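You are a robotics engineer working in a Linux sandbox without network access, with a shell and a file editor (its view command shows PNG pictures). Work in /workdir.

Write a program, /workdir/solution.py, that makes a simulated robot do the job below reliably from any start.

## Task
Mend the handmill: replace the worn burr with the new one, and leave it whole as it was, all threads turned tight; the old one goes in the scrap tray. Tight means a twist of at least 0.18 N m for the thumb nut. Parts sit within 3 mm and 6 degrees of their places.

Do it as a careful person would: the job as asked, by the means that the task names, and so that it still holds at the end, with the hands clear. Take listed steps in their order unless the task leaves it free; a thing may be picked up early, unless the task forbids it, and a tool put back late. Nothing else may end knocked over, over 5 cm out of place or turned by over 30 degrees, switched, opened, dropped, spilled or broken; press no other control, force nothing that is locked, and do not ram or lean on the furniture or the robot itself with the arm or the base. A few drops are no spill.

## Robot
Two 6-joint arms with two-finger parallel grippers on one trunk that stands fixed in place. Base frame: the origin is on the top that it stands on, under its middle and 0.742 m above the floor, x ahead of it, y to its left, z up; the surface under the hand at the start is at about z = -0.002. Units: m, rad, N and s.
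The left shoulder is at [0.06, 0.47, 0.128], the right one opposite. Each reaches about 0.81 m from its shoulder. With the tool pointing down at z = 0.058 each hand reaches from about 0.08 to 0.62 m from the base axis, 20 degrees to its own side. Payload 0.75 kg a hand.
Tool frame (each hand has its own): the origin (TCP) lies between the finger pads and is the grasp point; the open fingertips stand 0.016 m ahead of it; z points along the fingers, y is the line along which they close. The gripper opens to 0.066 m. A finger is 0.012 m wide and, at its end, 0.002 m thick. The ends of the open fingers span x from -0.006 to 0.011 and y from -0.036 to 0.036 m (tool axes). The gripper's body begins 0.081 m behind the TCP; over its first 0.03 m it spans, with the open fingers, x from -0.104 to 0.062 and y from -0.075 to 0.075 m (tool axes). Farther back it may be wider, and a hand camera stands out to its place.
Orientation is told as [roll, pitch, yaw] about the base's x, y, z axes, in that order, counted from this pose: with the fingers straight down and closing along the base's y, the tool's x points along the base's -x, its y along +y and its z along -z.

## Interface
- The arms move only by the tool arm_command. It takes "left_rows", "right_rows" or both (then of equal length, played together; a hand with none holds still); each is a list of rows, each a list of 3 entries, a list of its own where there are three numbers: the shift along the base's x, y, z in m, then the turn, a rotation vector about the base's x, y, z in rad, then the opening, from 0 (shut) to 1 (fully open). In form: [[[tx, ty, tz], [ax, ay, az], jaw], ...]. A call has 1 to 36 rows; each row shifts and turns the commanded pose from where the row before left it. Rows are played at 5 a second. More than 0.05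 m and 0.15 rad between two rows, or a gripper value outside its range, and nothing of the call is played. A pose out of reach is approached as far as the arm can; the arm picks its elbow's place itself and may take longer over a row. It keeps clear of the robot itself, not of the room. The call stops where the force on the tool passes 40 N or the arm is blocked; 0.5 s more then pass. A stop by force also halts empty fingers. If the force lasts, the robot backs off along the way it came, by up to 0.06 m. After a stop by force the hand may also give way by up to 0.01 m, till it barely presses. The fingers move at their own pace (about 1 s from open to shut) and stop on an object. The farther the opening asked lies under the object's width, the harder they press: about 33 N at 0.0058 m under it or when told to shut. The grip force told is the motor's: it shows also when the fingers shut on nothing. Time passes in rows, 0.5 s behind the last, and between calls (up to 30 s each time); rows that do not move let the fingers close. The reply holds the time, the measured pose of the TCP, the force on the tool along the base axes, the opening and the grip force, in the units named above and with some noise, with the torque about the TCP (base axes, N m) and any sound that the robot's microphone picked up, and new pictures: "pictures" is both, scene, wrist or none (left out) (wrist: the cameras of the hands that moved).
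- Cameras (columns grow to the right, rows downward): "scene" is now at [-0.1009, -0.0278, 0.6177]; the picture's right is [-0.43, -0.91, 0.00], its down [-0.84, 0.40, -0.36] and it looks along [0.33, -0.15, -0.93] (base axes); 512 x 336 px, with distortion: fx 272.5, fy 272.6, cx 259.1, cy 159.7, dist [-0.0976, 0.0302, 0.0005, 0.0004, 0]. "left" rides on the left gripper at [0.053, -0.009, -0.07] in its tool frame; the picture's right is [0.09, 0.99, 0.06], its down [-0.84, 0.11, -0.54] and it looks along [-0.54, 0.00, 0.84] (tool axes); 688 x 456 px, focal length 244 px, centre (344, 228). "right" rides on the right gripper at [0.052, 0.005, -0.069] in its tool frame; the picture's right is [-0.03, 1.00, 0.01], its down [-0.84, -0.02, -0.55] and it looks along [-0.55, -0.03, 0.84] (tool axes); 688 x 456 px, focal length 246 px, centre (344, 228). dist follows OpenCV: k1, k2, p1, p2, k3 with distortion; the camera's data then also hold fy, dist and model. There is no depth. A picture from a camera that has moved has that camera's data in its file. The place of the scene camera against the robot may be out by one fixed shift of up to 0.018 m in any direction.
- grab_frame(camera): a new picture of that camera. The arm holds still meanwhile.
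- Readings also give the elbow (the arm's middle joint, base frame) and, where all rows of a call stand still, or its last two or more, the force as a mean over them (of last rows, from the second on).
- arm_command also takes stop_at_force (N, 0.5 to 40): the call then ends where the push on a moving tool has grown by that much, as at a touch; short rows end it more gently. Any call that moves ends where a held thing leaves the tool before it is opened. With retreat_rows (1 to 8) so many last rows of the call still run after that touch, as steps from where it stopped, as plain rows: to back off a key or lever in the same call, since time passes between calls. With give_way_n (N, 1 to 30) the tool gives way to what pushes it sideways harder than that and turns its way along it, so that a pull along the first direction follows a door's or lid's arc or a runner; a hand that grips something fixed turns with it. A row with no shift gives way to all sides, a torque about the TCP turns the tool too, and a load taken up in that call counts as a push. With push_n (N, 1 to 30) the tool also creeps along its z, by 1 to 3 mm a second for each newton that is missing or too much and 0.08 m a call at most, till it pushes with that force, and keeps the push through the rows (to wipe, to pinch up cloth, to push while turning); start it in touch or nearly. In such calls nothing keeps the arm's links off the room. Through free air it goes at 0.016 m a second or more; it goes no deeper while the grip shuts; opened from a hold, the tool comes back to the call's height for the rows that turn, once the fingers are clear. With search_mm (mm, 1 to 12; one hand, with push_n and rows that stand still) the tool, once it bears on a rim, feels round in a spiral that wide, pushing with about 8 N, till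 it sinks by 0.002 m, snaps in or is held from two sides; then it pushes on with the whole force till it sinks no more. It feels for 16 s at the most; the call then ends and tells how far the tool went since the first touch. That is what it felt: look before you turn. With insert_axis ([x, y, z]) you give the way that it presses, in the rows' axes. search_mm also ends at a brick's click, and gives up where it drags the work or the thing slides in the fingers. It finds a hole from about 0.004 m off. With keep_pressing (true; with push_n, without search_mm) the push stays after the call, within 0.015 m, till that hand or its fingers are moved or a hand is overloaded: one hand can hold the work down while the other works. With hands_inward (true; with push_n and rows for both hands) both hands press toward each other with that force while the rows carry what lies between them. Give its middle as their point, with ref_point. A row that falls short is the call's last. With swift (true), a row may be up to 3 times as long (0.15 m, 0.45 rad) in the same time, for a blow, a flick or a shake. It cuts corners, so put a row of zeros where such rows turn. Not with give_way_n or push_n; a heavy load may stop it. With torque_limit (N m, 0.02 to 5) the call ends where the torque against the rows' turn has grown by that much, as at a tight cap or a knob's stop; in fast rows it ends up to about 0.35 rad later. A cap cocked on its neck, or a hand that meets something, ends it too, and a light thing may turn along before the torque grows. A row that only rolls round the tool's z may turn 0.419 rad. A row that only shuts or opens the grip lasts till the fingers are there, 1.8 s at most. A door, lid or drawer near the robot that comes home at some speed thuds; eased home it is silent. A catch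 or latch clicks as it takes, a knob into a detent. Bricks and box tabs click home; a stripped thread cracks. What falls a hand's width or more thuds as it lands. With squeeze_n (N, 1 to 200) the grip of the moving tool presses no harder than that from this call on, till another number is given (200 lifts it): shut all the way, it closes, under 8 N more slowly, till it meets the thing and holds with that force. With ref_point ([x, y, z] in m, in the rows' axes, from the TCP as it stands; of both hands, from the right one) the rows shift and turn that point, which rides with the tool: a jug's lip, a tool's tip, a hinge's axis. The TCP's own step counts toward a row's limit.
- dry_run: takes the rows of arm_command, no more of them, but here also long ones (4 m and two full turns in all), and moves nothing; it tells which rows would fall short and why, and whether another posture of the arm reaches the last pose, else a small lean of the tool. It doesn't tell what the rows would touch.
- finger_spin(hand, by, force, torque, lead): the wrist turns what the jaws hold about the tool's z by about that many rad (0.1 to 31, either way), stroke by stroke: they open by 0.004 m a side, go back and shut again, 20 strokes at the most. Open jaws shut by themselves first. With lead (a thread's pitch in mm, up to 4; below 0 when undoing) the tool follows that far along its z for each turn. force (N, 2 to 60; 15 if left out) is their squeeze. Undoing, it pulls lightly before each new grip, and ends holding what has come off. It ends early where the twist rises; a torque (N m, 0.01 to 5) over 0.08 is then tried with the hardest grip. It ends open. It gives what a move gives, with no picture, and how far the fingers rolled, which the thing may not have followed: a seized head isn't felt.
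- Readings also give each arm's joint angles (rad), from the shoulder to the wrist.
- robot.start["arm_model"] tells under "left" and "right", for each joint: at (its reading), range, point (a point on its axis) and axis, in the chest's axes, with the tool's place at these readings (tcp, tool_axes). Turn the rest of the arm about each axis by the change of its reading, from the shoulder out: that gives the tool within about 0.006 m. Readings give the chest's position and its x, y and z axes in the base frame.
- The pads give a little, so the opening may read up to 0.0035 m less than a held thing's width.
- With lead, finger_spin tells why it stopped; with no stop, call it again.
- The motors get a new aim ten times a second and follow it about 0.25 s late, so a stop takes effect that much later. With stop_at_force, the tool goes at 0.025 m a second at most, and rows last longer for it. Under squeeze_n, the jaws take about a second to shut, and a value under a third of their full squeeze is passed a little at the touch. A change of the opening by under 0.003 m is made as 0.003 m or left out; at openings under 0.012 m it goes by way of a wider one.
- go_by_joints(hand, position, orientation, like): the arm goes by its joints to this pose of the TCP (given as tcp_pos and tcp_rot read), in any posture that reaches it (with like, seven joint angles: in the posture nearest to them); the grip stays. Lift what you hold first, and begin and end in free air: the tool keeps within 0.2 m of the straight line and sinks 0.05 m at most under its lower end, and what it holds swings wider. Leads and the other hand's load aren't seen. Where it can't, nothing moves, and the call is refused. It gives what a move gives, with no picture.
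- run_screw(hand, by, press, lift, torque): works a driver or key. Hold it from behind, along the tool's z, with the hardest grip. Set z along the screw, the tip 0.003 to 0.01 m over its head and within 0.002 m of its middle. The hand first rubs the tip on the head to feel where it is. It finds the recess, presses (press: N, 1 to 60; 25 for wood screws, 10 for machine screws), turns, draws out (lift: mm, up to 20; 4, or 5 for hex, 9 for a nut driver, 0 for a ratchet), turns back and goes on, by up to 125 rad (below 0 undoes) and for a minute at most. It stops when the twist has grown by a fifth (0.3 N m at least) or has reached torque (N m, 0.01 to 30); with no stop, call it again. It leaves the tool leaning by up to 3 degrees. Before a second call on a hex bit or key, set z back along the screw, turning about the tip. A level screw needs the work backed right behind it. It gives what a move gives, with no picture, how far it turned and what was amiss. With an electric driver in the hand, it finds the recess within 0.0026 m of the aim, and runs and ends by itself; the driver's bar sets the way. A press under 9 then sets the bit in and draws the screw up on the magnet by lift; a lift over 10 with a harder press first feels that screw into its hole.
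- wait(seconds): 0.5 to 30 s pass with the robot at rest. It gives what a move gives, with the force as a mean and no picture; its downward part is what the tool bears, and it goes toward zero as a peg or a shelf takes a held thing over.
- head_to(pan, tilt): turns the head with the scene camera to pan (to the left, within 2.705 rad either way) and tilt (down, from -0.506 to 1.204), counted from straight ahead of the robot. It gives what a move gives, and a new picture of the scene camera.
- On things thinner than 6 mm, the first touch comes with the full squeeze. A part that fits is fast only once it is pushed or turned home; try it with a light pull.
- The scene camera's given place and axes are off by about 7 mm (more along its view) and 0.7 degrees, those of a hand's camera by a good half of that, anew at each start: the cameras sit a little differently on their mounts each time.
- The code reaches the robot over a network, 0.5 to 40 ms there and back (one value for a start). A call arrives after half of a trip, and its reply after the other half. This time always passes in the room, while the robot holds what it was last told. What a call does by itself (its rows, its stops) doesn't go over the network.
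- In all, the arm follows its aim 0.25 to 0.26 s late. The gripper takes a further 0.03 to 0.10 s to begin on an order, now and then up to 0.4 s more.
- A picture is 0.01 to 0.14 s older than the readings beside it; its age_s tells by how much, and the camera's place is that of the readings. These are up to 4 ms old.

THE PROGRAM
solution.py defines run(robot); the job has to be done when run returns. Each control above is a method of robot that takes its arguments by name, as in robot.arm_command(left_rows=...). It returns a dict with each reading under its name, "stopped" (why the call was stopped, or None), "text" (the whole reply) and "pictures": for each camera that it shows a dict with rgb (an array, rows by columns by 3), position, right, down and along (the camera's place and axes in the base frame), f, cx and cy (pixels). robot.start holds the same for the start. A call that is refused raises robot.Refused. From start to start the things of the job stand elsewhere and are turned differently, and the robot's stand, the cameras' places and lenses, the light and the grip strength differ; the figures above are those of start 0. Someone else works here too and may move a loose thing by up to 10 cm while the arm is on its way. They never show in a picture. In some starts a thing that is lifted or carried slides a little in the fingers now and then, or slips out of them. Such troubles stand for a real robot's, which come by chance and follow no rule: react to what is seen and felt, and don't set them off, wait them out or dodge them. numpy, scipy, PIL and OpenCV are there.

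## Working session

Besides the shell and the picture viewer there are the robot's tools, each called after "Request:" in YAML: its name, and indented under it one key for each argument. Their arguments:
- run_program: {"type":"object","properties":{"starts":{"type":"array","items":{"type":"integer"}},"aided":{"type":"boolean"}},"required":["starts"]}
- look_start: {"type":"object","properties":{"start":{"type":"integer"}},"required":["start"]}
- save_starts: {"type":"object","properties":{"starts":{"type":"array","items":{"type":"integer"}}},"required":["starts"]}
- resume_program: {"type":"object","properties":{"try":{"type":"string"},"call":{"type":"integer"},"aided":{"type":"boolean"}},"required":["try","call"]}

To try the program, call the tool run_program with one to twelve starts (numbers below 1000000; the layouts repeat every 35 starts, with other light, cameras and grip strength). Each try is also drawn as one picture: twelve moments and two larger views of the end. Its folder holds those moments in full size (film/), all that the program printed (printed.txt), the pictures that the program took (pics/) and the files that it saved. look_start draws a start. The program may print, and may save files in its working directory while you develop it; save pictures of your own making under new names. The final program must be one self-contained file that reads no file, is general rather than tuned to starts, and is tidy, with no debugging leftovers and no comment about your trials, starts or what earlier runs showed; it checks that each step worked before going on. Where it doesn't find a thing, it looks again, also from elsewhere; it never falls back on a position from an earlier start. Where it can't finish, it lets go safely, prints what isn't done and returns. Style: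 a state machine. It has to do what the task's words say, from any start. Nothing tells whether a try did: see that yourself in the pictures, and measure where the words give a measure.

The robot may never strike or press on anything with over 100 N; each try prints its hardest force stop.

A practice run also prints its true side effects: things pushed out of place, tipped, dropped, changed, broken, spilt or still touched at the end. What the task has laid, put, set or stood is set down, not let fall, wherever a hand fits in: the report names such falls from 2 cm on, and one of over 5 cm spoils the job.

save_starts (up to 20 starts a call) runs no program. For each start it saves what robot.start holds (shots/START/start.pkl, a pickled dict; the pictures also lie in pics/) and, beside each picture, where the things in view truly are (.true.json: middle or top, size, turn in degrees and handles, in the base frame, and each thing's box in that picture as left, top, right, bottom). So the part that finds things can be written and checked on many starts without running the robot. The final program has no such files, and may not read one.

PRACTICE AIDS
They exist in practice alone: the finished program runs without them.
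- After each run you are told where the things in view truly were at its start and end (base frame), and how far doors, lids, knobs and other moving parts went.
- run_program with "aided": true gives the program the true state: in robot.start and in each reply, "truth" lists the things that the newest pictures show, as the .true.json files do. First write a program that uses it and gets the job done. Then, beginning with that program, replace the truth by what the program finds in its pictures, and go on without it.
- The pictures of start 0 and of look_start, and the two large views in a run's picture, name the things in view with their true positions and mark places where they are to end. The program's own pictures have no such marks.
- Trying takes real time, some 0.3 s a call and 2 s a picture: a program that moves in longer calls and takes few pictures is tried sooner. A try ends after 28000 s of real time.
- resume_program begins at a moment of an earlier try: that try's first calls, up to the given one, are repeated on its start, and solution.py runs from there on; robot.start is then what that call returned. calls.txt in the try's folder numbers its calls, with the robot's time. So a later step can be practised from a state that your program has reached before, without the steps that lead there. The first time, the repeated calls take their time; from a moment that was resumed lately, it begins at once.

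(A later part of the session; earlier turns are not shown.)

```bash
cd /workdir && wc -l src/*.py && cat src/a_geom.py src/b_parts.py
```

```text
  261 src/a_geom.py
   99 src/b_parts.py
  256 src/c_view.py
  286 src/d_arm.py
  467 src/e_bench.py
  470 src/f_job.py
 1839 total
"""Mends the handmill: takes it apart, swaps the worn burr for the new one and rebuilds it.

Things are found by fitting their outlines to the pictures. The mill is screwed down, so it
also serves as the reference against which the arms' readings are corrected.
"""
from collections import namedtuple
from contextlib import suppress
from dataclasses import dataclass, field
from functools import cached_property
from itertools import islice, product

import cv2
import numpy as np
from scipy.spatial.transform import Rotation

MM = 0.001
DOWN = np.diag([-1.0, 1.0, -1.0])
norm = np.linalg.norm


# ---------------------------------------------------------------------------- poses

def frame(axes=np.eye(3), origin=(0, 0, 0)):
    pose = np.eye(4)
    pose[:3, :3], pose[:3, 3] = axes, origin
    return pose


def shift(x=0.0, y=0.0, z=0.0):
    return frame(origin=(x, y, z))


def turn(x=0.0, y=0.0, z=0.0):
    return frame(cv2.Rodrigues(np.array([x, y, z], float))[0])


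def inverse(pose):
    return frame(pose[:3, :3].T, -pose[:3, :3].T @ pose[:3, 3])


def apply(pose, points):
    return np.asarray(points) @ pose[:3, :3].T + pose[:3, 3]


def squared_up(columns):
    u, _, v = np.linalg.svd(np.transpose(columns))
    return u @ v


def offset(pose, start):
    """Turn and shift, along the outer axes, that lead from start to pose."""
    spin = Rotation.from_matrix(pose[:3, :3] @ start[:3, :3].T).as_rotvec()
    return np.r_[spin, pose[:3, 3] - start[:3, 3]]


def moved(start, step):
    return frame(turn(*step[:3])[:3, :3] @ start[:3, :3], start[:3, 3] + step[3:])


def heading(pose):
    return np.arctan2(pose[1, 0], pose[0, 0])


def lean(pose):
    return np.arccos(np.clip(pose[2, 2], -1, 1))


def upright(pose):
    return shift(*pose[:3, 3]) @ turn(z=heading(pose))


def apart(a, b):
    """Level distance between two poses."""
    return norm(a[:2, 3] - b[:2, 3])


def wrap(angle, period=2 * np.pi):
    return (angle + period / 2) % period - period / 2


def span(half, step):
    count = int(half / step + 1e-6)
    return np.arange(-count, count + 1) * step


# ---------------------------------------------------------------------------- shapes
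# Each piece gives the edges that an eye would see on it, as rows of point and tangent, and
# tells which points it hides from that eye. Pieces are measured in mm.

def line(a, b, count=None):
    a, b = np.asarray(a, float), np.asarray(b, float)
    length = norm(b - a)
    count = count or int(length ** 0.7) + 1
    share = (np.arange(count)[:, None] + 0.8) / (count + 0.6)
    return np.hstack([a + share * (b - a), np.tile((b - a) / length, (count, 1))])


def ring(radius, z):
    count = int(9 * radius ** 0.5)
    angle = (np.arange(count) + 0.5) * 2 * np.pi / count
    cos, sin = np.cos(angle), np.sin(angle)
    return np.c_[radius * cos, radius * sin, 0 * cos + z, -sin, cos, 0 * cos]


class Turned:
    """A surface of revolution through (radius, z) corners; faint corners show no edge."""

    def __init__(self, *corners, faint=()):
        self.corners, self.faint = corners, faint

    def edges(self, eye):
        found = [ring(r, z) for i, (r, z) in enumerate(self.corners) if r and i not in self.faint]
        for (r0, z0), (r1, z1) in zip(self.corners, self.corners[1:]):
            if z1 - z0 < 3.5:
                continue
            cosine = (r0 + (r1 - r0) * (eye[2] - z0) / (z1 - z0)) / (norm(eye[:2]) + 1e-9)
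            for side in (1, -1) if abs(cosine) < 0.9 else ():
                angle = np.arctan2(eye[1], eye[0]) + side * np.arccos(cosine)
                out = np.array([np.cos(angle), np.sin(angle)])
                found.append(line([*r0 * out, z0], [*r1 * out, z1]))
        return found

    def hides(self, points, eye):
        reach = norm(eye - points, axis=1)
        (x, y, z), (dx, dy, dz) = points.T, (eye - points).T / reach
        hidden = np.zeros(len(points), bool)
        for (r0, z0), (r1, z1) in zip(self.corners, self.corners[1:]):
            if z0 == z1:
                t = (z0 - z) / dz
                r = np.hypot(x + t * dx, y + t * dy)
                hidden |= (t > 1.5) & (t < reach) & ((r - r0) * (r - r1) < 0)
                continue
            slope = (r1 - r0) / (z1 - z0)
            r = r0 + slope * (z - z0)
            a, b = dx * dx + dy * dy - (slope * dz) ** 2, x * dx + y * dy - r * slope * dz
            root = np.sqrt(b * b - a * (x * x + y * y - r * r))
            for t in ((root - b) / a, (-root - b) / a):
                hidden |= (t > 1.5) & (t < reach) & ((z + t * dz - z0) * (z + t * dz - z1) < 0)
        return hidden


class Block:
    """A solid between two rectangles, each given as (x from, x to, y from, y to, z)."""

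    SKIN = 0.2

    def __init__(self, low, high):
        self.low, self.high = np.array(low, float), np.array(high, float)

    def corners(self):
        return [[(level[i], level[j], level[4]) for i, j in ((0, 2), (1, 2), (1, 3), (0, 3))]
                for level in (self.low, self.high)]

    def edges(self, eye):
        low, high = self.corners()
        return [line(high[i], other) for i in range(4) for other in (high[i - 1], low[i])]

    def outside(self, points):
        x, y, z = np.atleast_2d(points).T
        share = (z[:, None] - self.low[4]) / (self.high[4] - self.low[4])
        x0, x1, y0, y1, _ = (self.low + share * (self.high - self.low)).T
        return np.c_[x0 - x, x - x1, y0 - y, y - y1, self.low[4] - z, z - self.high[4]] + self.SKIN

    def hides(self, points, eye):
        here, there = self.outside(points), self.outside(eye)
        crossing = here / (here - there)
        enters = np.where(there < here, crossing, 0).max(1)
        leaves = np.where(there < here, 1, crossing).min(1)
        return np.maximum(enters, 0) < np.minimum(leaves, 1)


class Board(Block):
    """A level board with rounded edges, of which only the outline shows."""

    SKIN = 0.8

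    def edges(self, eye, rounding=1.7):
        found = []
        for out, (up, z) in product(((1, 0, 0), (0, 1, 0), (-1, 0, 0), (0, -1, 0)),
                                    ((1, self.high[4]), (-1, self.low[4]))):
            out, half = np.array(out, float), np.array([self.high[1], self.high[3], 0])
            along = np.array([-out[1], out[0], 0])
            middle = out * (half - rounding) + [0, 0, z - up * rounding]
            sight = eye - middle
            if (sight @ out > 0) != (up * sight[2] > 0):
                normal = abs(sight[2]) * out + [0, 0, up * abs(sight @ out)]
                middle += rounding * normal / norm(normal)
                found.append(line(middle - along * half, middle + along * half))
        return found


class Hole(Block):
    """The mouth of a square hole."""

    def edges(self, eye):
        return super().edges(eye)[::2]

    def hides(self, points, eye):
        return np.zeros(len(points), bool)


def oblong(a, b, z):
    return -a, a, -b, b, z


def square(a, z):
    return oblong(a, a, z)


class Body:
    """Pieces, each at its own (x, y, z), that move together; unit turns their mm into m."""

    def __init__(self, pieces, unit=MM):
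        self.pieces, self.unit = pieces, unit

    def edges(self, eye):
        rows = np.vstack([edge + np.r_[at, 0, 0, 0] for piece, at in self.pieces
                          for edge in piece.edges(eye / self.unit - at)])
        return rows[:, :3] * self.unit, rows[:, 3:]

    def hides(self, points, eye):
        with np.errstate(all="ignore"):
            return np.any([piece.hides(points / self.unit - at, eye / self.unit - at)
                           for piece, at in self.pieces], axis=0)


def placed(*pieces, x=0.0, z=0.0):
    return [(piece, np.array([x, 0.0, z])) for piece in pieces]


def fingers(gap):
    """Both fingers in the tool frame, a little oversize, for what they hide."""
    pieces = []
    for side in (1, -1):
        def level(x0, x1, inner, outer, z):
            return (x0, x1, *sorted([side * (gap / MM / 2 + inner), side * (gap / MM / 2 + outer)]), z)
        tip, middle = level(-1.8, 9.7, -0.8, 3, 16.5), level(-17, 18, 3, 21, -25)
        pieces += [Block(middle, tip), Block(level(-32, 30, 7, 45, -66), middle)]
    return Body(placed(*pieces))


class FingerEdges:
    """The three sharp edges of each fingertip, which place a hand's camera on its tool."""

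    def __init__(self, gap):
        self.half = gap / MM / 2

    def edges(self, eye):
        found = []
        for side in (1, -1):
            def at(x, out, z):
                return x, side * (self.half + out), z
            found += [line(at(-1.4, 0.1, 14.4), at(-18.9, 4.92, -34.6), 30),
                      line(at(-0.3, 0, 15.4), at(8.0, 0, 15.3), 8),
                      line(at(8.9, 2.43, 14.3), at(16.9, 19.28, -24.7), 30)]
        return found

    def hides(self, points, eye):
        return np.zeros(len(points), bool)


# ---------------------------------------------------------------------------- the mill

SPINDLE_TOP, HOPPER_TOP = 183.0, 84.2
MILL_BASE = placed(
    Board(oblong(75.1, 68.2, 0), oblong(75.1, 68.2, 8.3)),
    Block(square(53.6, 8.3), square(53.6, 62.0)),
    Board(square(58.8, 61.2), square(58.8, 63.6)),
    Turned((46.5, 63.6), (46.5, 67.2), (44.5, 69.5), (30.1, 69.5), (30.1, 73.3), (27, 76.5), (0, 76.5),
           faint=(2, 5)),
    Block(square(7.3, 76.5), square(7.3, 81.3)),
    Block(square(7.3, 81.3), square(6.1, 85.0)),
    Turned((3.8, 85.0), (3.8, 182.0), (2.8, SPINDLE_TOP), (0, SPINDLE_TOP), faint=(0, 1)))
BURR = placed(
    Turned((0, 0), (27.1, 0), (27.1, 12.4), (9, 12.4), faint=(3,)),
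    Hole(square(8.1, 0), square(8.1, 12.4)))
RUNNER = placed(
    Turned((0, 0), (27.2, 0), (27.2, 8.0), (11.7, 13.0), (11.7, 72.5), (0, 72.5)),
    Block(square(6.8, 72.5), square(6.8, 82.2)),
    Block(square(6.8, 82.2), square(5.4, 84.1)),
    Turned((4.6, 84.1)))
HOPPER = placed(
    Turned((34.9, 0), (34.9, 34.6), (22.8, 44.3), (22.8, 52.9), (45.4, 69.7), (45.4, HOPPER_TOP),
           (42.4, HOPPER_TOP), (42.4, 71.8), (19.2, 54.1), (0, 44.0)))
CRANK = (placed(Turned((0, 0), (14.5, 0), (14.5, 12.5), (8, 12.5), (8, 0), faint=(3, 4)),
                Hole(square(7.1, 0), square(7.1, 12.5)))
         + placed(Board(oblong(41, 6.7, 0), oblong(41, 6.7, 4.7)), x=50.5)
         + placed(Turned((5.7, 4.7), (5.7, 11.2), (10.5, 16.8), (11.9, 32.2), (10.8, 41.1), (0, 44.5),
                         faint=(1, 3)), x=82.9))
NUT = placed(Turned((0, 0), (4.1, 0), (10, 0), (10, 5.3), (14.5, 5.3), (14.5, 14.3), (13.7, 15.5), (4.1, 15.5),
                    (0, 15.5)))

ON_MILL, IN_HAND, ON_TABLE = "on the mill", "in a hand", "on the table"
IN_TRAY, LOST = "in the scrap tray", "not found"


@dataclass
class Hold:
    """A way to grip a part, from several sides round an upright line through it. Lengths are in mm."""
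    width: float              # what lies between the pads
    tips: tuple               # where the middle of the fingertips goes, from the foot of the line
    tilts: list               # how far the fingers may point forward from the line, rad
    sides: int = 24
    x: float = 0.0            # where the line is

    @property
    def opening(self):
        return min(self.width + 17, 66) * MM


@dataclass(eq=False)
class Part:
    """A loose part of the mill. Lengths are in the mm of its pieces."""
    name: str
    side: str                 # the hand that works on it
    pieces: list
    bulk: tuple               # upright columns that it fills: x, radius and top
    ways: int                 # how many ways round it fits
    seat: float               # height of its foot on the mill
    gates: tuple              # heights of its foot where it has to slip over something
    rests: tuple              # the turns about its x at which it can come to rest, rad
    holds: tuple              # how it is gripped when upright, and when tipped over
    landmark: bool = False    # it still sits exactly as the maker put it
    tipped: float = 0.0       # the one of its rests in which it was seen last
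    place: str = ON_MILL
    pose: np.ndarray = field(default_factory=frame)    # against its seat, the tool or the room

    @property
    def hold(self):
        return self.holds[bool(self.tipped)]


def make_parts():
    burr = dict(pieces=BURR, bulk=((0, 27, 12.4),), ways=4, seat=76.5, gates=(SPINDLE_TOP, 85), rests=(0, np.pi / 2),
                holds=(Hold(54.2, (3.5, 0, 5.8), [0.68]), Hold(54.2, (5, 0, 6.2), [0.7, 0.9, 1.25, 1.6, 2.42])))
    return (Part("thumb nut", "left", NUT, bulk=((0, 14.4, 15.5),), ways=12,
                 seat=174.1, gates=(SPINDLE_TOP,), rests=(0, np.pi / 2, np.pi),
                 holds=(Hold(28.8, (-1.5, 0, 3.5), [0.0]), Hold(28.8, (4, 0, 9.5), span(2.4, 0.12), sides=12))),
            Part("crank", "left", CRANK, bulk=((0, 14.5, 12.5), (40, 14.5, 5), (83, 12, 44.5)), ways=1,
                 seat=161.7, gates=(SPINDLE_TOP, 173), rests=(0, 1.35, -1.35),
                 holds=(Hold(13.4, (0, 0, -2), [0.2], sides=2, x=27),
                        Hold(23.4, (6, 0, 25), span(1.5, 0.15), sides=4, x=82.9))),
            Part("hopper", "left", HOPPER, bulk=((0, 45.4, HOPPER_TOP),), ways=12,
                 seat=69.5, gates=(SPINDLE_TOP, 98, 78), rests=(0, 1.42), landmark=True,
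                 holds=(Hold(3.0, (0, 44, 74), [0.35]), Hold(4.0, (3, 44, 74), span(0.9, 0.15)))),
            Part("runner", "right", RUNNER, bulk=((0, 27, 13), (0, 12, 84.1)), ways=4,
                 seat=88.9, gates=(SPINDLE_TOP, 97), rests=(0, 1.82), landmark=True,
                 holds=(Hold(23.0, (4, 0, 44), [0.5]), Hold(23.0, (7, 0, 40), span(1.8, 0.15)))),
            Part("worn burr", "right", landmark=True, **burr),
            Part("new burr", "right", place=LOST, **burr))


class Trouble(Exception):
    """A step did not work out."""


class Slipped(Trouble):
    """The part is no longer in the fingers."""
```

```bash
cd /workdir && cat src/c_view.py
```

```text
# ---------------------------------------------------------------------------- seeing

Fit = namedtuple("Fit", "pose quality weight")
NO_FIT = Fit(None, 0.0, None)


def ranked(fits):
    return sorted(fits, key=lambda fit: -fit.quality)


def camera_pose(picture):
    axes = squared_up([picture["right"], picture["down"], picture["along"]])
    return frame(axes, picture["position"])


def variations(pose, pivot, *choices):
    """The pose moved by every combination of turns and shifts along the pivot's axes."""
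    steps = np.array(list(product(*[np.atleast_1d(choice) for choice in choices])), float)
    moves = np.tile(np.eye(4), (len(steps), 1, 1))
    moves[:, :3, :3], moves[:, :3, 3] = Rotation.from_rotvec(steps[:, :3]).as_matrix(), steps[:, 3:]
    return pivot @ moves @ inverse(pivot) @ pose


class View:
    """A picture, the place of its camera, and the (body, pose) pairs that block its sight."""

    DIRECTIONS = 16

    def __init__(self, picture, pose, blockers=()):
        self.picture, self.pose, self.blockers = picture, pose, list(blockers)
        self.rgb = np.asarray(picture["rgb"], np.float32)
        self.size = np.array(self.rgb.shape[1::-1])

    @cached_property
    def slopes(self):
        """Products of the colour gradients, in units of what stands out from the grain."""
        smooth = cv2.GaussianBlur(self.rgb, (0, 0), 0.9)
        gx, gy = cv2.Sobel(smooth, -1, 1, 0) / 8, cv2.Sobel(smooth, -1, 0, 1) / 8
        light = (cv2.GaussianBlur(smooth.mean(2), (0, 0), 4) + 30) / 130
        slopes = np.dstack([(gx * gx).sum(2), (gx * gy).sum(2), (gy * gy).sum(2)])
        slopes /= light[..., None] ** 2
        grain = np.percentile(slopes[..., 0] + slopes[..., 2], 35)
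        return slopes / np.float32(1.5 + 3 * grain)

    @staticmethod
    def across(slopes, nx, ny):
        """How strong an edge is whose normal is (nx, ny)."""
        xx, xy, yy = np.moveaxis(slopes, -1, 0)
        return np.sqrt(np.maximum(5 * (xx * nx * nx + 2 * xy * nx * ny + yy * ny * ny) - 4 * (xx + yy), 0))

    @cached_property
    def edge_maps(self):
        maps = []
        for angle in np.arange(self.DIRECTIONS, dtype=np.float32) * np.pi / self.DIRECTIONS:
            strength = self.across(self.slopes, -np.sin(angle), np.cos(angle)) ** 2
            maps.append(np.pad(cv2.GaussianBlur(strength / (strength + 3), (0, 0), 1.0), 1))
        return np.array(maps)

    def project(self, points):
        local = apply(inverse(self.pose), points)
        depth = np.maximum(local[..., 2], 1e-3)
        x, y = np.clip(local[..., 0] / depth, -9, 9), np.clip(local[..., 1] / depth, -9, 9)
        lens = self.picture
        if lens.get("dist") is not None:
            k1, k2, p1, p2, k3 = lens["dist"]
            rr = x * x + y * y
            gain = 1 + rr * (k1 + rr * (k2 + rr * k3))
            gain = np.where(rr < 3, gain, 1)
            x, y = (x * gain + 2 * p1 * x * y + p2 * (rr + 2 * x * x),
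                    y * gain + 2 * p2 * x * y + p1 * (rr + 2 * y * y))
        return np.stack([x * lens["f"] + lens["cx"] - 0.5,
                         y * (lens.get("fy") or lens["f"]) + lens["cy"] - 0.5], -1)

    def shows(self, points):
        pixels = self.project(points)
        seen = np.all((pixels > 3) & (pixels < self.size - 4), axis=1)
        for body, pose in self.blockers:
            back = inverse(pose)
            seen &= ~body.hides(apply(back, points), apply(back, self.pose[:3, 3]))
        return seen

    def colours(self, points):
        u, v = np.moveaxis(np.clip(np.rint(self.project(points)), 0, self.size - 1).astype(int), -1, 0)
        return self.rgb[v, u]

    def outline(self, body, pose):
        eye = apply(inverse(pose), self.pose[:3, 3])
        points, tangents = body.edges(eye)
        seen = np.flatnonzero(~body.hides(points, eye) & self.shows(apply(pose, points)))
        cells = self.project(apply(pose, points[seen])) // 2.5 @ [1, 1000]
        seen = seen[np.sort(np.unique(cells, return_index=True)[1])]
        return points[seen], tangents[seen]

    def scores(self, body, pose, poses, most=160):
        """How well the picture bears out the body at each of many poses near one pose."""
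        points, tangents = self.outline(body, pose)
        if len(points) < 15:
            return np.zeros(len(poses))
        some = np.linspace(0, len(points) - 1, min(most, len(points))).astype(int)
        ends = np.array([points[some], points[some] + MM * tangents[some]])[:, None]
        scores = []
        for batch in np.array_split(poses, len(poses) // 1000 + 1):
            pixels, ahead = self.project(ends @ batch[:, :3, :3].transpose(0, 2, 1) + batch[:, None, :3, 3])
            dx, dy = np.moveaxis(ahead - pixels, -1, 0)
            direction = np.rint(np.arctan2(dy, dx) * self.DIRECTIONS / np.pi).astype(int) % self.DIRECTIONS
            u, v = np.moveaxis(np.clip(pixels + 1.5, 0, self.size + 1).astype(int), -1, 0)
            scores.append(self.edge_maps[direction, v, u].sum(1) / (len(some) + 10))
        return np.concatenate(scores)

    def match(self, pixels, normals, radius):
        """Distance along each normal to the likeliest edge, and the trust in that edge."""
        steps = span(radius + 1, 0.5)
        places = (pixels[:, None] + steps[:, None] * normals[:, None]).astype(np.float32)
        strength = self.across(cv2.remap(self.slopes, places, None, cv2.INTER_CUBIC),
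                               normals[:, :1], normals[:, 1:])
        before, at, after = strength[:, :-2], strength[:, 1:-1], strength[:, 2:]
        trust = ((at >= before) & (at > after) & (at > 1)) * at / (at + 3)
        best = np.arange(len(at)), np.argmax(trust * np.exp(-(steps[1:-1] / radius) ** 2), axis=1)
        bend = np.minimum(before[best] - 2 * at[best] + after[best], -1e-6)
        return steps[1:-1][best[1]] + np.clip((before[best] - after[best]) / bend, -1, 1) / 4, trust[best]

    def refine(self, body, pose, expected, pivot, spread, radii=(5, 4, 3, 2, 2, 1.5)):
        """Pulls the body's outline onto the picture's edges. It is taken to lie near the expected
        pose: within spread, three turns and three shifts along the pivot's axes."""
        prior = 0.5 / np.square(spread)
        for radius in radii:
            points, tangents = self.outline(body, pose)
            if len(points) < 15:
                return NO_FIT
            places = apply(pose, points)
            pixels = self.project(places)
            normals = (self.project(apply(pose, points + 1e-5 * tangents)) - pixels) @ [[0, 1], [-1, 0]]
            normals /= norm(normals, axis=1, keepdims=True) + 1e-12
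            distance, trust = self.match(pixels, normals, radius)
            motions = [np.cross(axis, places - pivot[:3, 3]) for axis in pivot[:3, :3].T] + list(pivot[:3, :3].T)
            slope = np.array([((self.project(places + 1e-5 * motion) - pixels) * normals).sum(1) / 1e-5
                              for motion in motions])
            astray = offset(inverse(pivot) @ pose @ inverse(expected) @ pivot, np.eye(4))
            left = distance
            for _ in range(5):
                weighted = slope * trust / (1 + (left / (0.5 * radius)) ** 2) ** 2
                weight = weighted @ slope.T
                step = np.linalg.solve(weight + np.diag(prior), weighted @ distance - prior * astray)
                left = distance - step @ slope
            pose = pivot @ moved(np.eye(4), step) @ inverse(pivot) @ pose
        borne_out = np.minimum(2 * trust, 1) * (abs(left) < 1)
        return Fit(pose, borne_out.sum() / (len(points) + 10), weight)

    def fit(self, body, expected, pivot, spread, poses, tries=3):
        """Refines the expected pose and the likeliest of many others, and returns the best."""
        scores = self.scores(body, expected, poses)
        return ranked(self.refine(body, pose, expected, pivot, spread)
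                      for pose in [expected, *poses[np.argsort(-scores)[:tries * tries:tries]]])[0]

    def best(self, body, pose, *choices, rest=np.eye(4)):
        poses = variations(pose @ rest, pose, *choices)
        scores = self.scores(body, pose @ rest, poses)
        return Fit(poses[scores.argmax()] @ inverse(rest), scores.max(), None)

    def search(self, body, middle, half, ways, rest=np.eye(4), cell=0.06):
        """Fits, best first, of a body that rests in a given way anywhere in a level field round a middle."""
        if lean(rest):
            core, yaws, slack = body, np.arange(36) * np.pi / 18, 0.1
        else:
            round_pieces = [(piece, at) for piece, at in body.pieces if isinstance(piece, Turned) and not at[0]]
            core, yaws, slack = Body(round_pieces, body.unit), [0], 0.015
        step = max(1.2 * norm(middle - self.pose[:3, 3]) / self.picture["f"], (2 if lean(rest) else 1.3) * MM)
        around, near = span(cell / 2 + step, step), span(step, step)
        places = [self.best(core, shift(*middle + [x, y, 0]) @ turn(z=yaw), 0, 0, 0, around, around, 0, rest=rest)
                  for x, y, yaw in product(span(half[0], cell), span(half[1], cell), yaws)]
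        fits = []
        for place in ranked(places)[:8]:
            pose = ranked(self.best(body, place.pose @ turn(z=yaw), 0, 0, span(0.4, 0.05), near, near, near, rest=rest)
                          for yaw in np.arange(0, 6.28 / ways / len(yaws), np.pi / 4))[0].pose
            fits.append(self.refine(body, pose @ rest, pose @ rest, pose, [slack, slack, 0.1, 0.01, 0.01, 3 * step]))
        return ranked(fits)


class TableMap:
    """The top of the table as a view shows it, cell by cell."""

    CELL = 0.004

    def __init__(self, view, level):
        x, y = np.meshgrid(np.arange(-0.08, 0.56, self.CELL), span(0.52, self.CELL), indexing="ij")
        self.points = np.dstack([x, y, 0 * x + level])
        self.seen = view.shows(self.points.reshape(-1, 3)).reshape(x.shape)
        red, green, blue = np.moveaxis(np.log(cv2.medianBlur(view.colours(self.points), 3) + 8), -1, 0)
        self.redness = red - green
        self.tint = np.dstack([red - green, 0.5 * (blue - green), 0.15 * (red + green)])
        self.middle = self.seen & (abs(x - 0.17) < 0.17) & (abs(y) < 0.33)
        self.own_tint = np.median(self.tint[self.middle], axis=0)

    def ring(self, inner, outer):
        radius = np.hypot(*np.meshgrid(*[span(outer, self.CELL)] * 2))
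        return np.uint8((radius >= inner) & (radius <= outer))

    def near(self, pose, radius):
        return norm(self.points[..., :2] - pose[:2, 3], axis=2) < radius

    def without_specks(self, cells, radius):
        return cv2.morphologyEx(np.uint8(cells), cv2.MORPH_OPEN, self.ring(0, radius)) > 0

    def depth(self, cells):
        """How far each of the cells lies from their border."""
        return self.CELL * cv2.distanceTransform(np.uint8(cells), cv2.DIST_L2, 5)

    @cached_property
    def bare(self):
        """The cells of the large stretches that have the table's own, even colour."""
        alike = norm(self.tint - self.own_tint, axis=2) < 0.2
        even = norm(cv2.morphologyEx(self.tint, cv2.MORPH_GRADIENT, np.ones((3, 3))), axis=2) < 0.075
        plain = self.without_specks(self.seen & alike & even, 0.006)
        count, labels = cv2.connectedComponents(np.uint8(plain))
        sizes = np.bincount(labels[self.middle & plain], minlength=count)
        return sizes[labels] > 0.1 * sizes.max()

    def mean(self, values, mask):
        """The mean of the seen values under a mask round each cell, and the share that is seen."""
        total, share = (cv2.filter2D(np.float32(cells), -1, mask / mask.sum(), borderType=cv2.BORDER_CONSTANT)
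                        for cells in (values * self.seen, self.seen))
        return total / (share + 1e-3), share

    def changes(self, before):
        """Middles of the patches that look other than in an earlier map, the plainest first."""
        was = (before.tint - before.own_tint) * (self.depth(before.seen) > 0.008)[..., None]
        now = self.tint - self.own_tint
        changed = (np.minimum(norm(now - was, axis=2), 2 * norm(now, axis=2)) > 0.12) & (self.depth(self.seen) > 0.008)
        while True:
            share = np.multiply(*self.mean(changed, self.ring(0, 0.02)))
            if share.max() < 0.1:
                return
            patch = self.near(shift(*self.points.reshape(-1, 3)[share.argmax()]), 0.07)
            yield self.points[patch & changed].mean(0)[:2]
            changed &= ~patch

    def tray(self):
        """The pose of the tray, told by three sides of its red rim at least, or None."""
        x, y = np.meshgrid(*[span(0.1, self.CELL)] * 2, indexing="ij")
        fits = []
        for yaw in span(np.pi / 2, 0.08):
            u, v = x * np.cos(yaw) + y * np.sin(yaw), y * np.cos(yaw) - x * np.sin(yaw)
            beyond = np.array([u - 0.057, v - 0.048, -u - 0.057, -v - 0.048])
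            contrasts = []
            for side in range(4):
                (rim, share), (around, _) = (
                    self.mean(self.redness, (beyond.argmax(0) == side) & (abs(beyond[side] - out) < 0.005))
                    for out in (-0.004, 0.011))
                contrasts.append((rim - np.maximum(around, self.own_tint[0])) * (share > 0.25))
            contrasts = np.sort(contrasts, axis=0)
            score = (contrasts[1] > 0.12) * contrasts.sum(0) * (self.points[..., 0] > -0.03)
            fits.append(Fit(shift(*self.points.reshape(-1, 3)[score.argmax()]) @ turn(z=yaw), score.max(), None))
        best = ranked(fits)[0]
        return best.pose if best.quality > 0.6 else None
```

```bash
cd /workdir && cat src/d_arm.py
```

```text
# ---------------------------------------------------------------------------- the arms

class Link:
    """The robot, and its newest readings."""

    def __init__(self, robot):
        self.robot, self.readings = robot, robot.start

    def call(self, control, **arguments):
        try:
            reply = getattr(self.robot, control)(**arguments)
        except self.robot.Refused as refusal:
            raise Trouble(f"the robot refused {control}: {refusal}") from refusal
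        if "left_tcp_pos" in reply:
            self.readings = reply
        return reply

    def picture(self, camera):
        return self.call("grab_frame", camera=camera)["pictures"][camera]


class Chain:
    """The six joints of an arm."""

    JOINTS = [0, 1, 3, 4, 5, 6]

    def __init__(self, start, side):
        model = start["arm_model"][side]
        chest = frame(squared_up(start["chest axes"]), start["chest position"])
        self.at, self.limits, points, axes = (np.array(model[key], float)[self.JOINTS]
                                              for key in ("at", "range", "point", "axis"))
        self.points = apply(chest, points)
        self.axes = axes / norm(axes, axis=1, keepdims=True) @ chest[:3, :3].T
        self.tool = chest @ frame(squared_up(model["tool_axes"]), model["tcp"])
        self.limits += [0.07, -0.07]
        self.limits[2, 0], self.limits[3], self.limits[4, 0] = 0.45, (-1.6, 1.6), 0.25

    def forward(self, q):
        """The tool's pose, and how it turns and shifts with each joint."""
        pose, axes, points = np.eye(4), [], []
        for axis, point, angle in zip(self.axes, self.points, q - self.at):
            axes.append(pose[:3, :3] @ axis)
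            points.append(apply(pose, point))
            swing = cv2.Rodrigues(axis * angle)[0]
            pose = pose @ frame(swing, point - swing @ point)
        pose = pose @ self.tool
        return pose, np.hstack([axes, np.cross(axes, pose[:3, 3] - points)]).T

    def bearing(self, point):
        return np.arctan2(point[1] - self.points[0, 1], point[0] - self.points[0, 0])

    def solve(self, pose, near=None):
        """Joint angles that give the pose, whatever their limits, or None."""
        if near is None:
            bearing = self.bearing(apply(pose, [0, 0, -0.2]))
            roll, sense = wrap(bearing - np.arctan2(-pose[0, 1], pose[1, 1])), self.axes[0, 2]
            near = [sense * bearing, 0.2, 1.6, 0, 1.2, sense * roll]
        q = np.array(near, float)
        for _ in range(25):
            reached, slopes = self.forward(q)
            miss = offset(pose, reached)
            if norm(miss) < 2e-5:
                return q
            step = np.linalg.solve(slopes.T @ slopes + 1e-6 * np.eye(6), slopes.T @ miss)
            q += step / max(1, 2 * abs(step).max())
        return None

    def allows(self, q):
        return q is not None and bool(np.all((q > self.limits[:, 0]) & (q < self.limits[:, 1])))

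    def error_modes(self, q):
        """Ways in which the tool may lie off its reading: stand, joint zeros and sag."""
        pose, slopes = self.forward(q)
        lever = pose[:3, 3] - self.points[1]
        return np.hstack([0.005 * np.hstack([np.eye(3), np.cross(np.eye(3), lever)]).T,
                          0.003 * np.eye(6)[:, 3:], 0.03 * slopes, 0.03 * slopes[:, 1:5] * slopes[5, 1:5]])


Stance = namedtuple("Stance", "side load q modes")
Sighting = namedtuple("Sighting", "stance reading mount eye noise")


class Calibration:
    """The mill's pose and size and the errors of the arms' readings, learnt together from
    every sighting of the mill by Gaussian process regression."""

    MILL_SPREAD = np.array([0.03, 0.03, 0.03, 0.15, 0.05])
    LOCAL_SPREAD = np.array([0.003] * 3 + [0.0007] * 3)

    def __init__(self):
        self.start_at(frame())

    def start_at(self, mill):
        self.mill, self.unit = mill, MM
        self.sightings, self.weights, self.change = [], [], np.zeros(5)

    def likeness(self, a, b):
        if a.side != b.side:
            return np.zeros((6, 6))
        near = np.exp(-2 * norm(a.q - b.q) ** 2) * (1 if a.load is b.load else 0.3)
        return a.modes @ b.modes.T + np.diag(near * self.LOCAL_SPREAD ** 2)

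    def error(self, stance):
        return sum((self.likeness(stance, seen.stance) @ weight
                    for seen, weight in zip(self.sightings, self.weights)), np.zeros(6))

    def add(self, arm, eye, weight):
        """Takes in that the arm's camera was found at a pose in the mill's frame."""
        noise = np.linalg.inv(weight / 2 + np.eye(6)) + np.diag([0.001 ** 2] * 3 + [0.0002 ** 2] * 3)
        self.sightings = self.sightings[:40] + self.sightings[40:][-40:]
        self.sightings.append(Sighting(arm.stance(arm.joints()), arm.reading(), arm.camera,
                                       frame(eye[:3, :3], eye[:3, 3] / self.unit), noise))
        joint = np.block([[self.likeness(a.stance, b.stance) + (a is b) * a.noise
                           for b in self.sightings] for a in self.sightings])
        for _ in range(2):
            errors, levers = map(np.concatenate, zip(*map(self.shown_error, self.sightings)))
            spread = levers * self.MILL_SPREAD
            weights = np.linalg.solve(joint + spread @ spread.T, errors - levers @ self.change)
            change = -self.MILL_SPREAD * (spread.T @ weights)
            x, y, z, yaw, growth = change - self.change
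            self.mill, self.unit = moved(self.mill, np.array([0, 0, yaw, x, y, z])), self.unit * np.exp(growth)
            self.weights, self.change = weights.reshape(-1, 6), change

    def shown_error(self, seen):
        """The error of the reading that a sighting shows, and how it hangs on the mill's
        place, heading and size."""
        eye = self.mill @ frame(seen.eye[:3, :3], seen.eye[:3, 3] * self.unit)
        tool = eye @ inverse(seen.mount)
        return offset(tool, seen.reading), np.c_[
            np.eye(6)[:, 3:], np.r_[0, 0, 1, np.cross([0, 0, 1], (tool - self.mill)[:3, 3])],
            np.r_[0, 0, 0, (eye - self.mill)[:3, 3]]]


class Arm:
    """One arm. Its joints are soft and stick, so each is aimed a little beyond its goal: by the
    friction's play in the way it has to go, and by a bias that is learnt from where it ends."""

    FULL_GAP = 0.066
    PLAY = np.array([0.004, 0.009, 0.004, 0.0015, 0.0015, 0.002])

    def __init__(self, link, side, calibration):
        self.link, self.side, self.calibration = link, side, calibration
        self.chain = Chain(link.robot.start, side)
        self.aim = self.reading()
        self.bias = np.array([0, -0.008, -0.01, 0, 0.004, 0])
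        self.jaw = 1.0
        self.load = None
        self.camera = None
        self.place_camera(link.robot.start["pictures"][side])

    def tells(self, what):
        return np.array(self.link.readings[f"{self.side}_{what}"], float)

    def reading(self):
        return frame(Rotation.from_euler("xyz", self.tells("tcp_rot")).as_matrix() @ DOWN,
                     self.tells("tcp_pos"))

    def gap(self):
        return float(self.tells("finger_gap"))

    def twist(self):
        """The torque with which the tool turns what it holds about its z."""
        return -self.tells("moment") @ self.reading()[:3, 2]

    def borne(self):
        """Whether the tool is pushed up by more than the joints' friction could feign."""
        return self.tells("ft_force")[2] > 12

    def joints(self):
        told = self.tells("joint angles")[Chain.JOINTS]
        fine = self.chain.solve(self.reading(), told)
        return told if fine is None else fine

    def stance(self, q):
        return Stance(self.side, self.load, q, self.chain.error_modes(q))

    def pose(self):
        """Where the tool truly is."""
        return moved(self.reading(), self.calibration.error(self.stance(self.joints())))

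    def posture(self, pose, near=None):
        """Joint readings at which the tool truly is at the pose, or None."""
        q = self.chain.solve(pose) if near is None else near
        for _ in range(3):
            if q is not None:
                q = self.chain.solve(moved(pose, -self.calibration.error(self.stance(q))), q)
        return q if self.chain.allows(q) else None

    def place_camera(self, picture):
        """Finds the camera's pose on the tool from the open fingers in its picture."""
        view = View(picture, inverse(self.reading()) @ camera_pose(picture))
        aside = span(0.009, MM)
        poses = variations(frame(), view.pose, 0, 0, 0, aside, aside, span(0.01, 2 * MM))
        fit = view.fit(Body(placed(FingerEdges(self.FULL_GAP))), frame(), view.pose,
                       [0.009] * 3 + [0.005] * 3, poses)
        if fit.quality > 0.6:
            self.camera = inverse(fit.pose) @ view.pose

    def send(self, poses, swing=0.148, **options):
        """Plays tool poses as rows that turn by swing at most. True if a stop that was asked for ended them."""
        aims = []
        for start, end in zip([self.aim] + poses, poses):
            whole = offset(end, start)
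            count = int(max(norm(whole[:3]) / swing, norm(whole[3:]) / 0.04)) + 1
            aims += [moved(start, whole * (row + 1) / count) for row in range(count)]
        for first in range(0, len(aims), 36):
            batch = aims[first:first + 36]
            steps = [offset(end, start) for start, end in zip([self.aim] + batch, batch)]
            rows = [[step[3:].tolist(), step[:3].tolist(), float(self.jaw)] for step in steps]
            reply = self.link.call("arm_command", **{f"{self.side}_rows": rows}, **options)
            why = reply["stopped"] or ("out of reach" if "out of reach" in reply["text"] else "")
            self.aim = self.reading() if why else batch[-1]
            if self.load and ("left the tool" in why or self.gap() < 0.1 * MM * self.load.hold.width):
                raise Slipped(f"the {self.load.name} slipped out of the fingers")
            if why and "asked" not in why:
                raise Trouble(f"the {self.side} arm was held up: {why}")
            if why:
                return True
        return False

    def drive(self, path, learn=True):
        """Leads the joints along a path."""
        ways = np.clip((path[-1] - self.joints()) / 0.0015, -1, 1)
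        aims = np.array(path) + self.bias + self.PLAY * ways
        self.send([self.chain.forward(q)[0] for q in aims])
        if learn and not self.borne():
            miss = np.clip(path[-1] - self.joints(), -0.03, 0.03)
            self.bias = np.clip(self.bias + miss * np.clip(abs(miss) / 0.01, 0.3, 0.8), -0.07, 0.07)

    def glide(self, goal, step=0.006, learn=True):
        """Moves the tool in a straight line, by about step m a row."""
        start, q = self.reading(), self.joints()
        last = self.posture(goal, q)
        if last is None:
            raise Trouble(f"the {self.side} arm cannot reach there")
        whole = offset(self.chain.forward(last)[0], start)
        count = int(max(norm(whole[3:]) / step, norm(whole[:3]) / 0.06)) + 2
        path = [self.chain.solve(moved(start, whole * share), q + share * (last - q))
                for share in np.arange(1, count + 1) / count]
        self.drive([q for q in path if q is not None], learn)

    def settle(self, goal, within=1.2 * MM, height=1.7 * MM):
        """Glides until the tool, or the foot of what it holds, is that near to its goal."""
        point = self.load.pose if self.load else frame()
        for _ in range(7):
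            self.glide(goal)
            miss = offset(goal @ point, self.pose() @ point)
            if self.borne() or norm(miss[3:] / [within, within, height]) < 1 and norm(miss[:3]) < 0.015:
                return

    def touch_down(self, start, reach=0.035):
        """Lowers the tool in small steps from a pose until something holds it back, and eases off."""
        self.settle(start, height=2.5 * MM)
        for depth in np.arange(0.005, reach, 0.0025):
            self.glide(shift(z=-depth) @ start, 0.003, learn=False)
            if self.borne() or self.pose()[2, 3] > start[2, 3] - depth + 0.005:
                return self.glide(self.pose(), learn=False)
        raise Trouble(f"the {self.side} hand feels nothing under it")

    def wiggle(self, goal):
        """Presses the load toward a goal of the tool, circling and twisting less and less."""
        foot, q = goal @ self.load.pose, self.joints()
        path = [self.posture(moved(foot, share * np.array([0, 0, 0.06 * np.sin(0.7 * row), 0.004 * np.cos(row),
                                                           0.004 * np.sin(row), 0])) @ inverse(self.load.pose), q)
                for row, share in enumerate(np.linspace(1, 0, 20))]
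        self.drive([q for q in path if q is not None], learn=False)

    def open(self, gap=FULL_GAP):
        self.jaw, self.load = min(gap / self.FULL_GAP, 1.0), None
        self.send([self.aim] * 2)

    def shut(self):
        self.jaw = 0.0
        self.send([self.aim] * 2)

    def roll(self, angle):
        self.send([self.aim @ turn(z=angle / 2), self.aim @ turn(z=angle)], swing=0.405)

    def screw(self, axis, angle, rise=0.0, step=0.145, **options):
        """Turns the tool about the z of a pose, and rises along it."""
        axis = inverse(self.pose()) @ axis
        shares = np.linspace(0, 1, int(abs(angle) / step) + 2)[1:]
        return self.send([self.aim @ axis @ shift(z=rise * share) @ turn(z=angle * share) @ inverse(axis)
                          for share in shares], **options)
```

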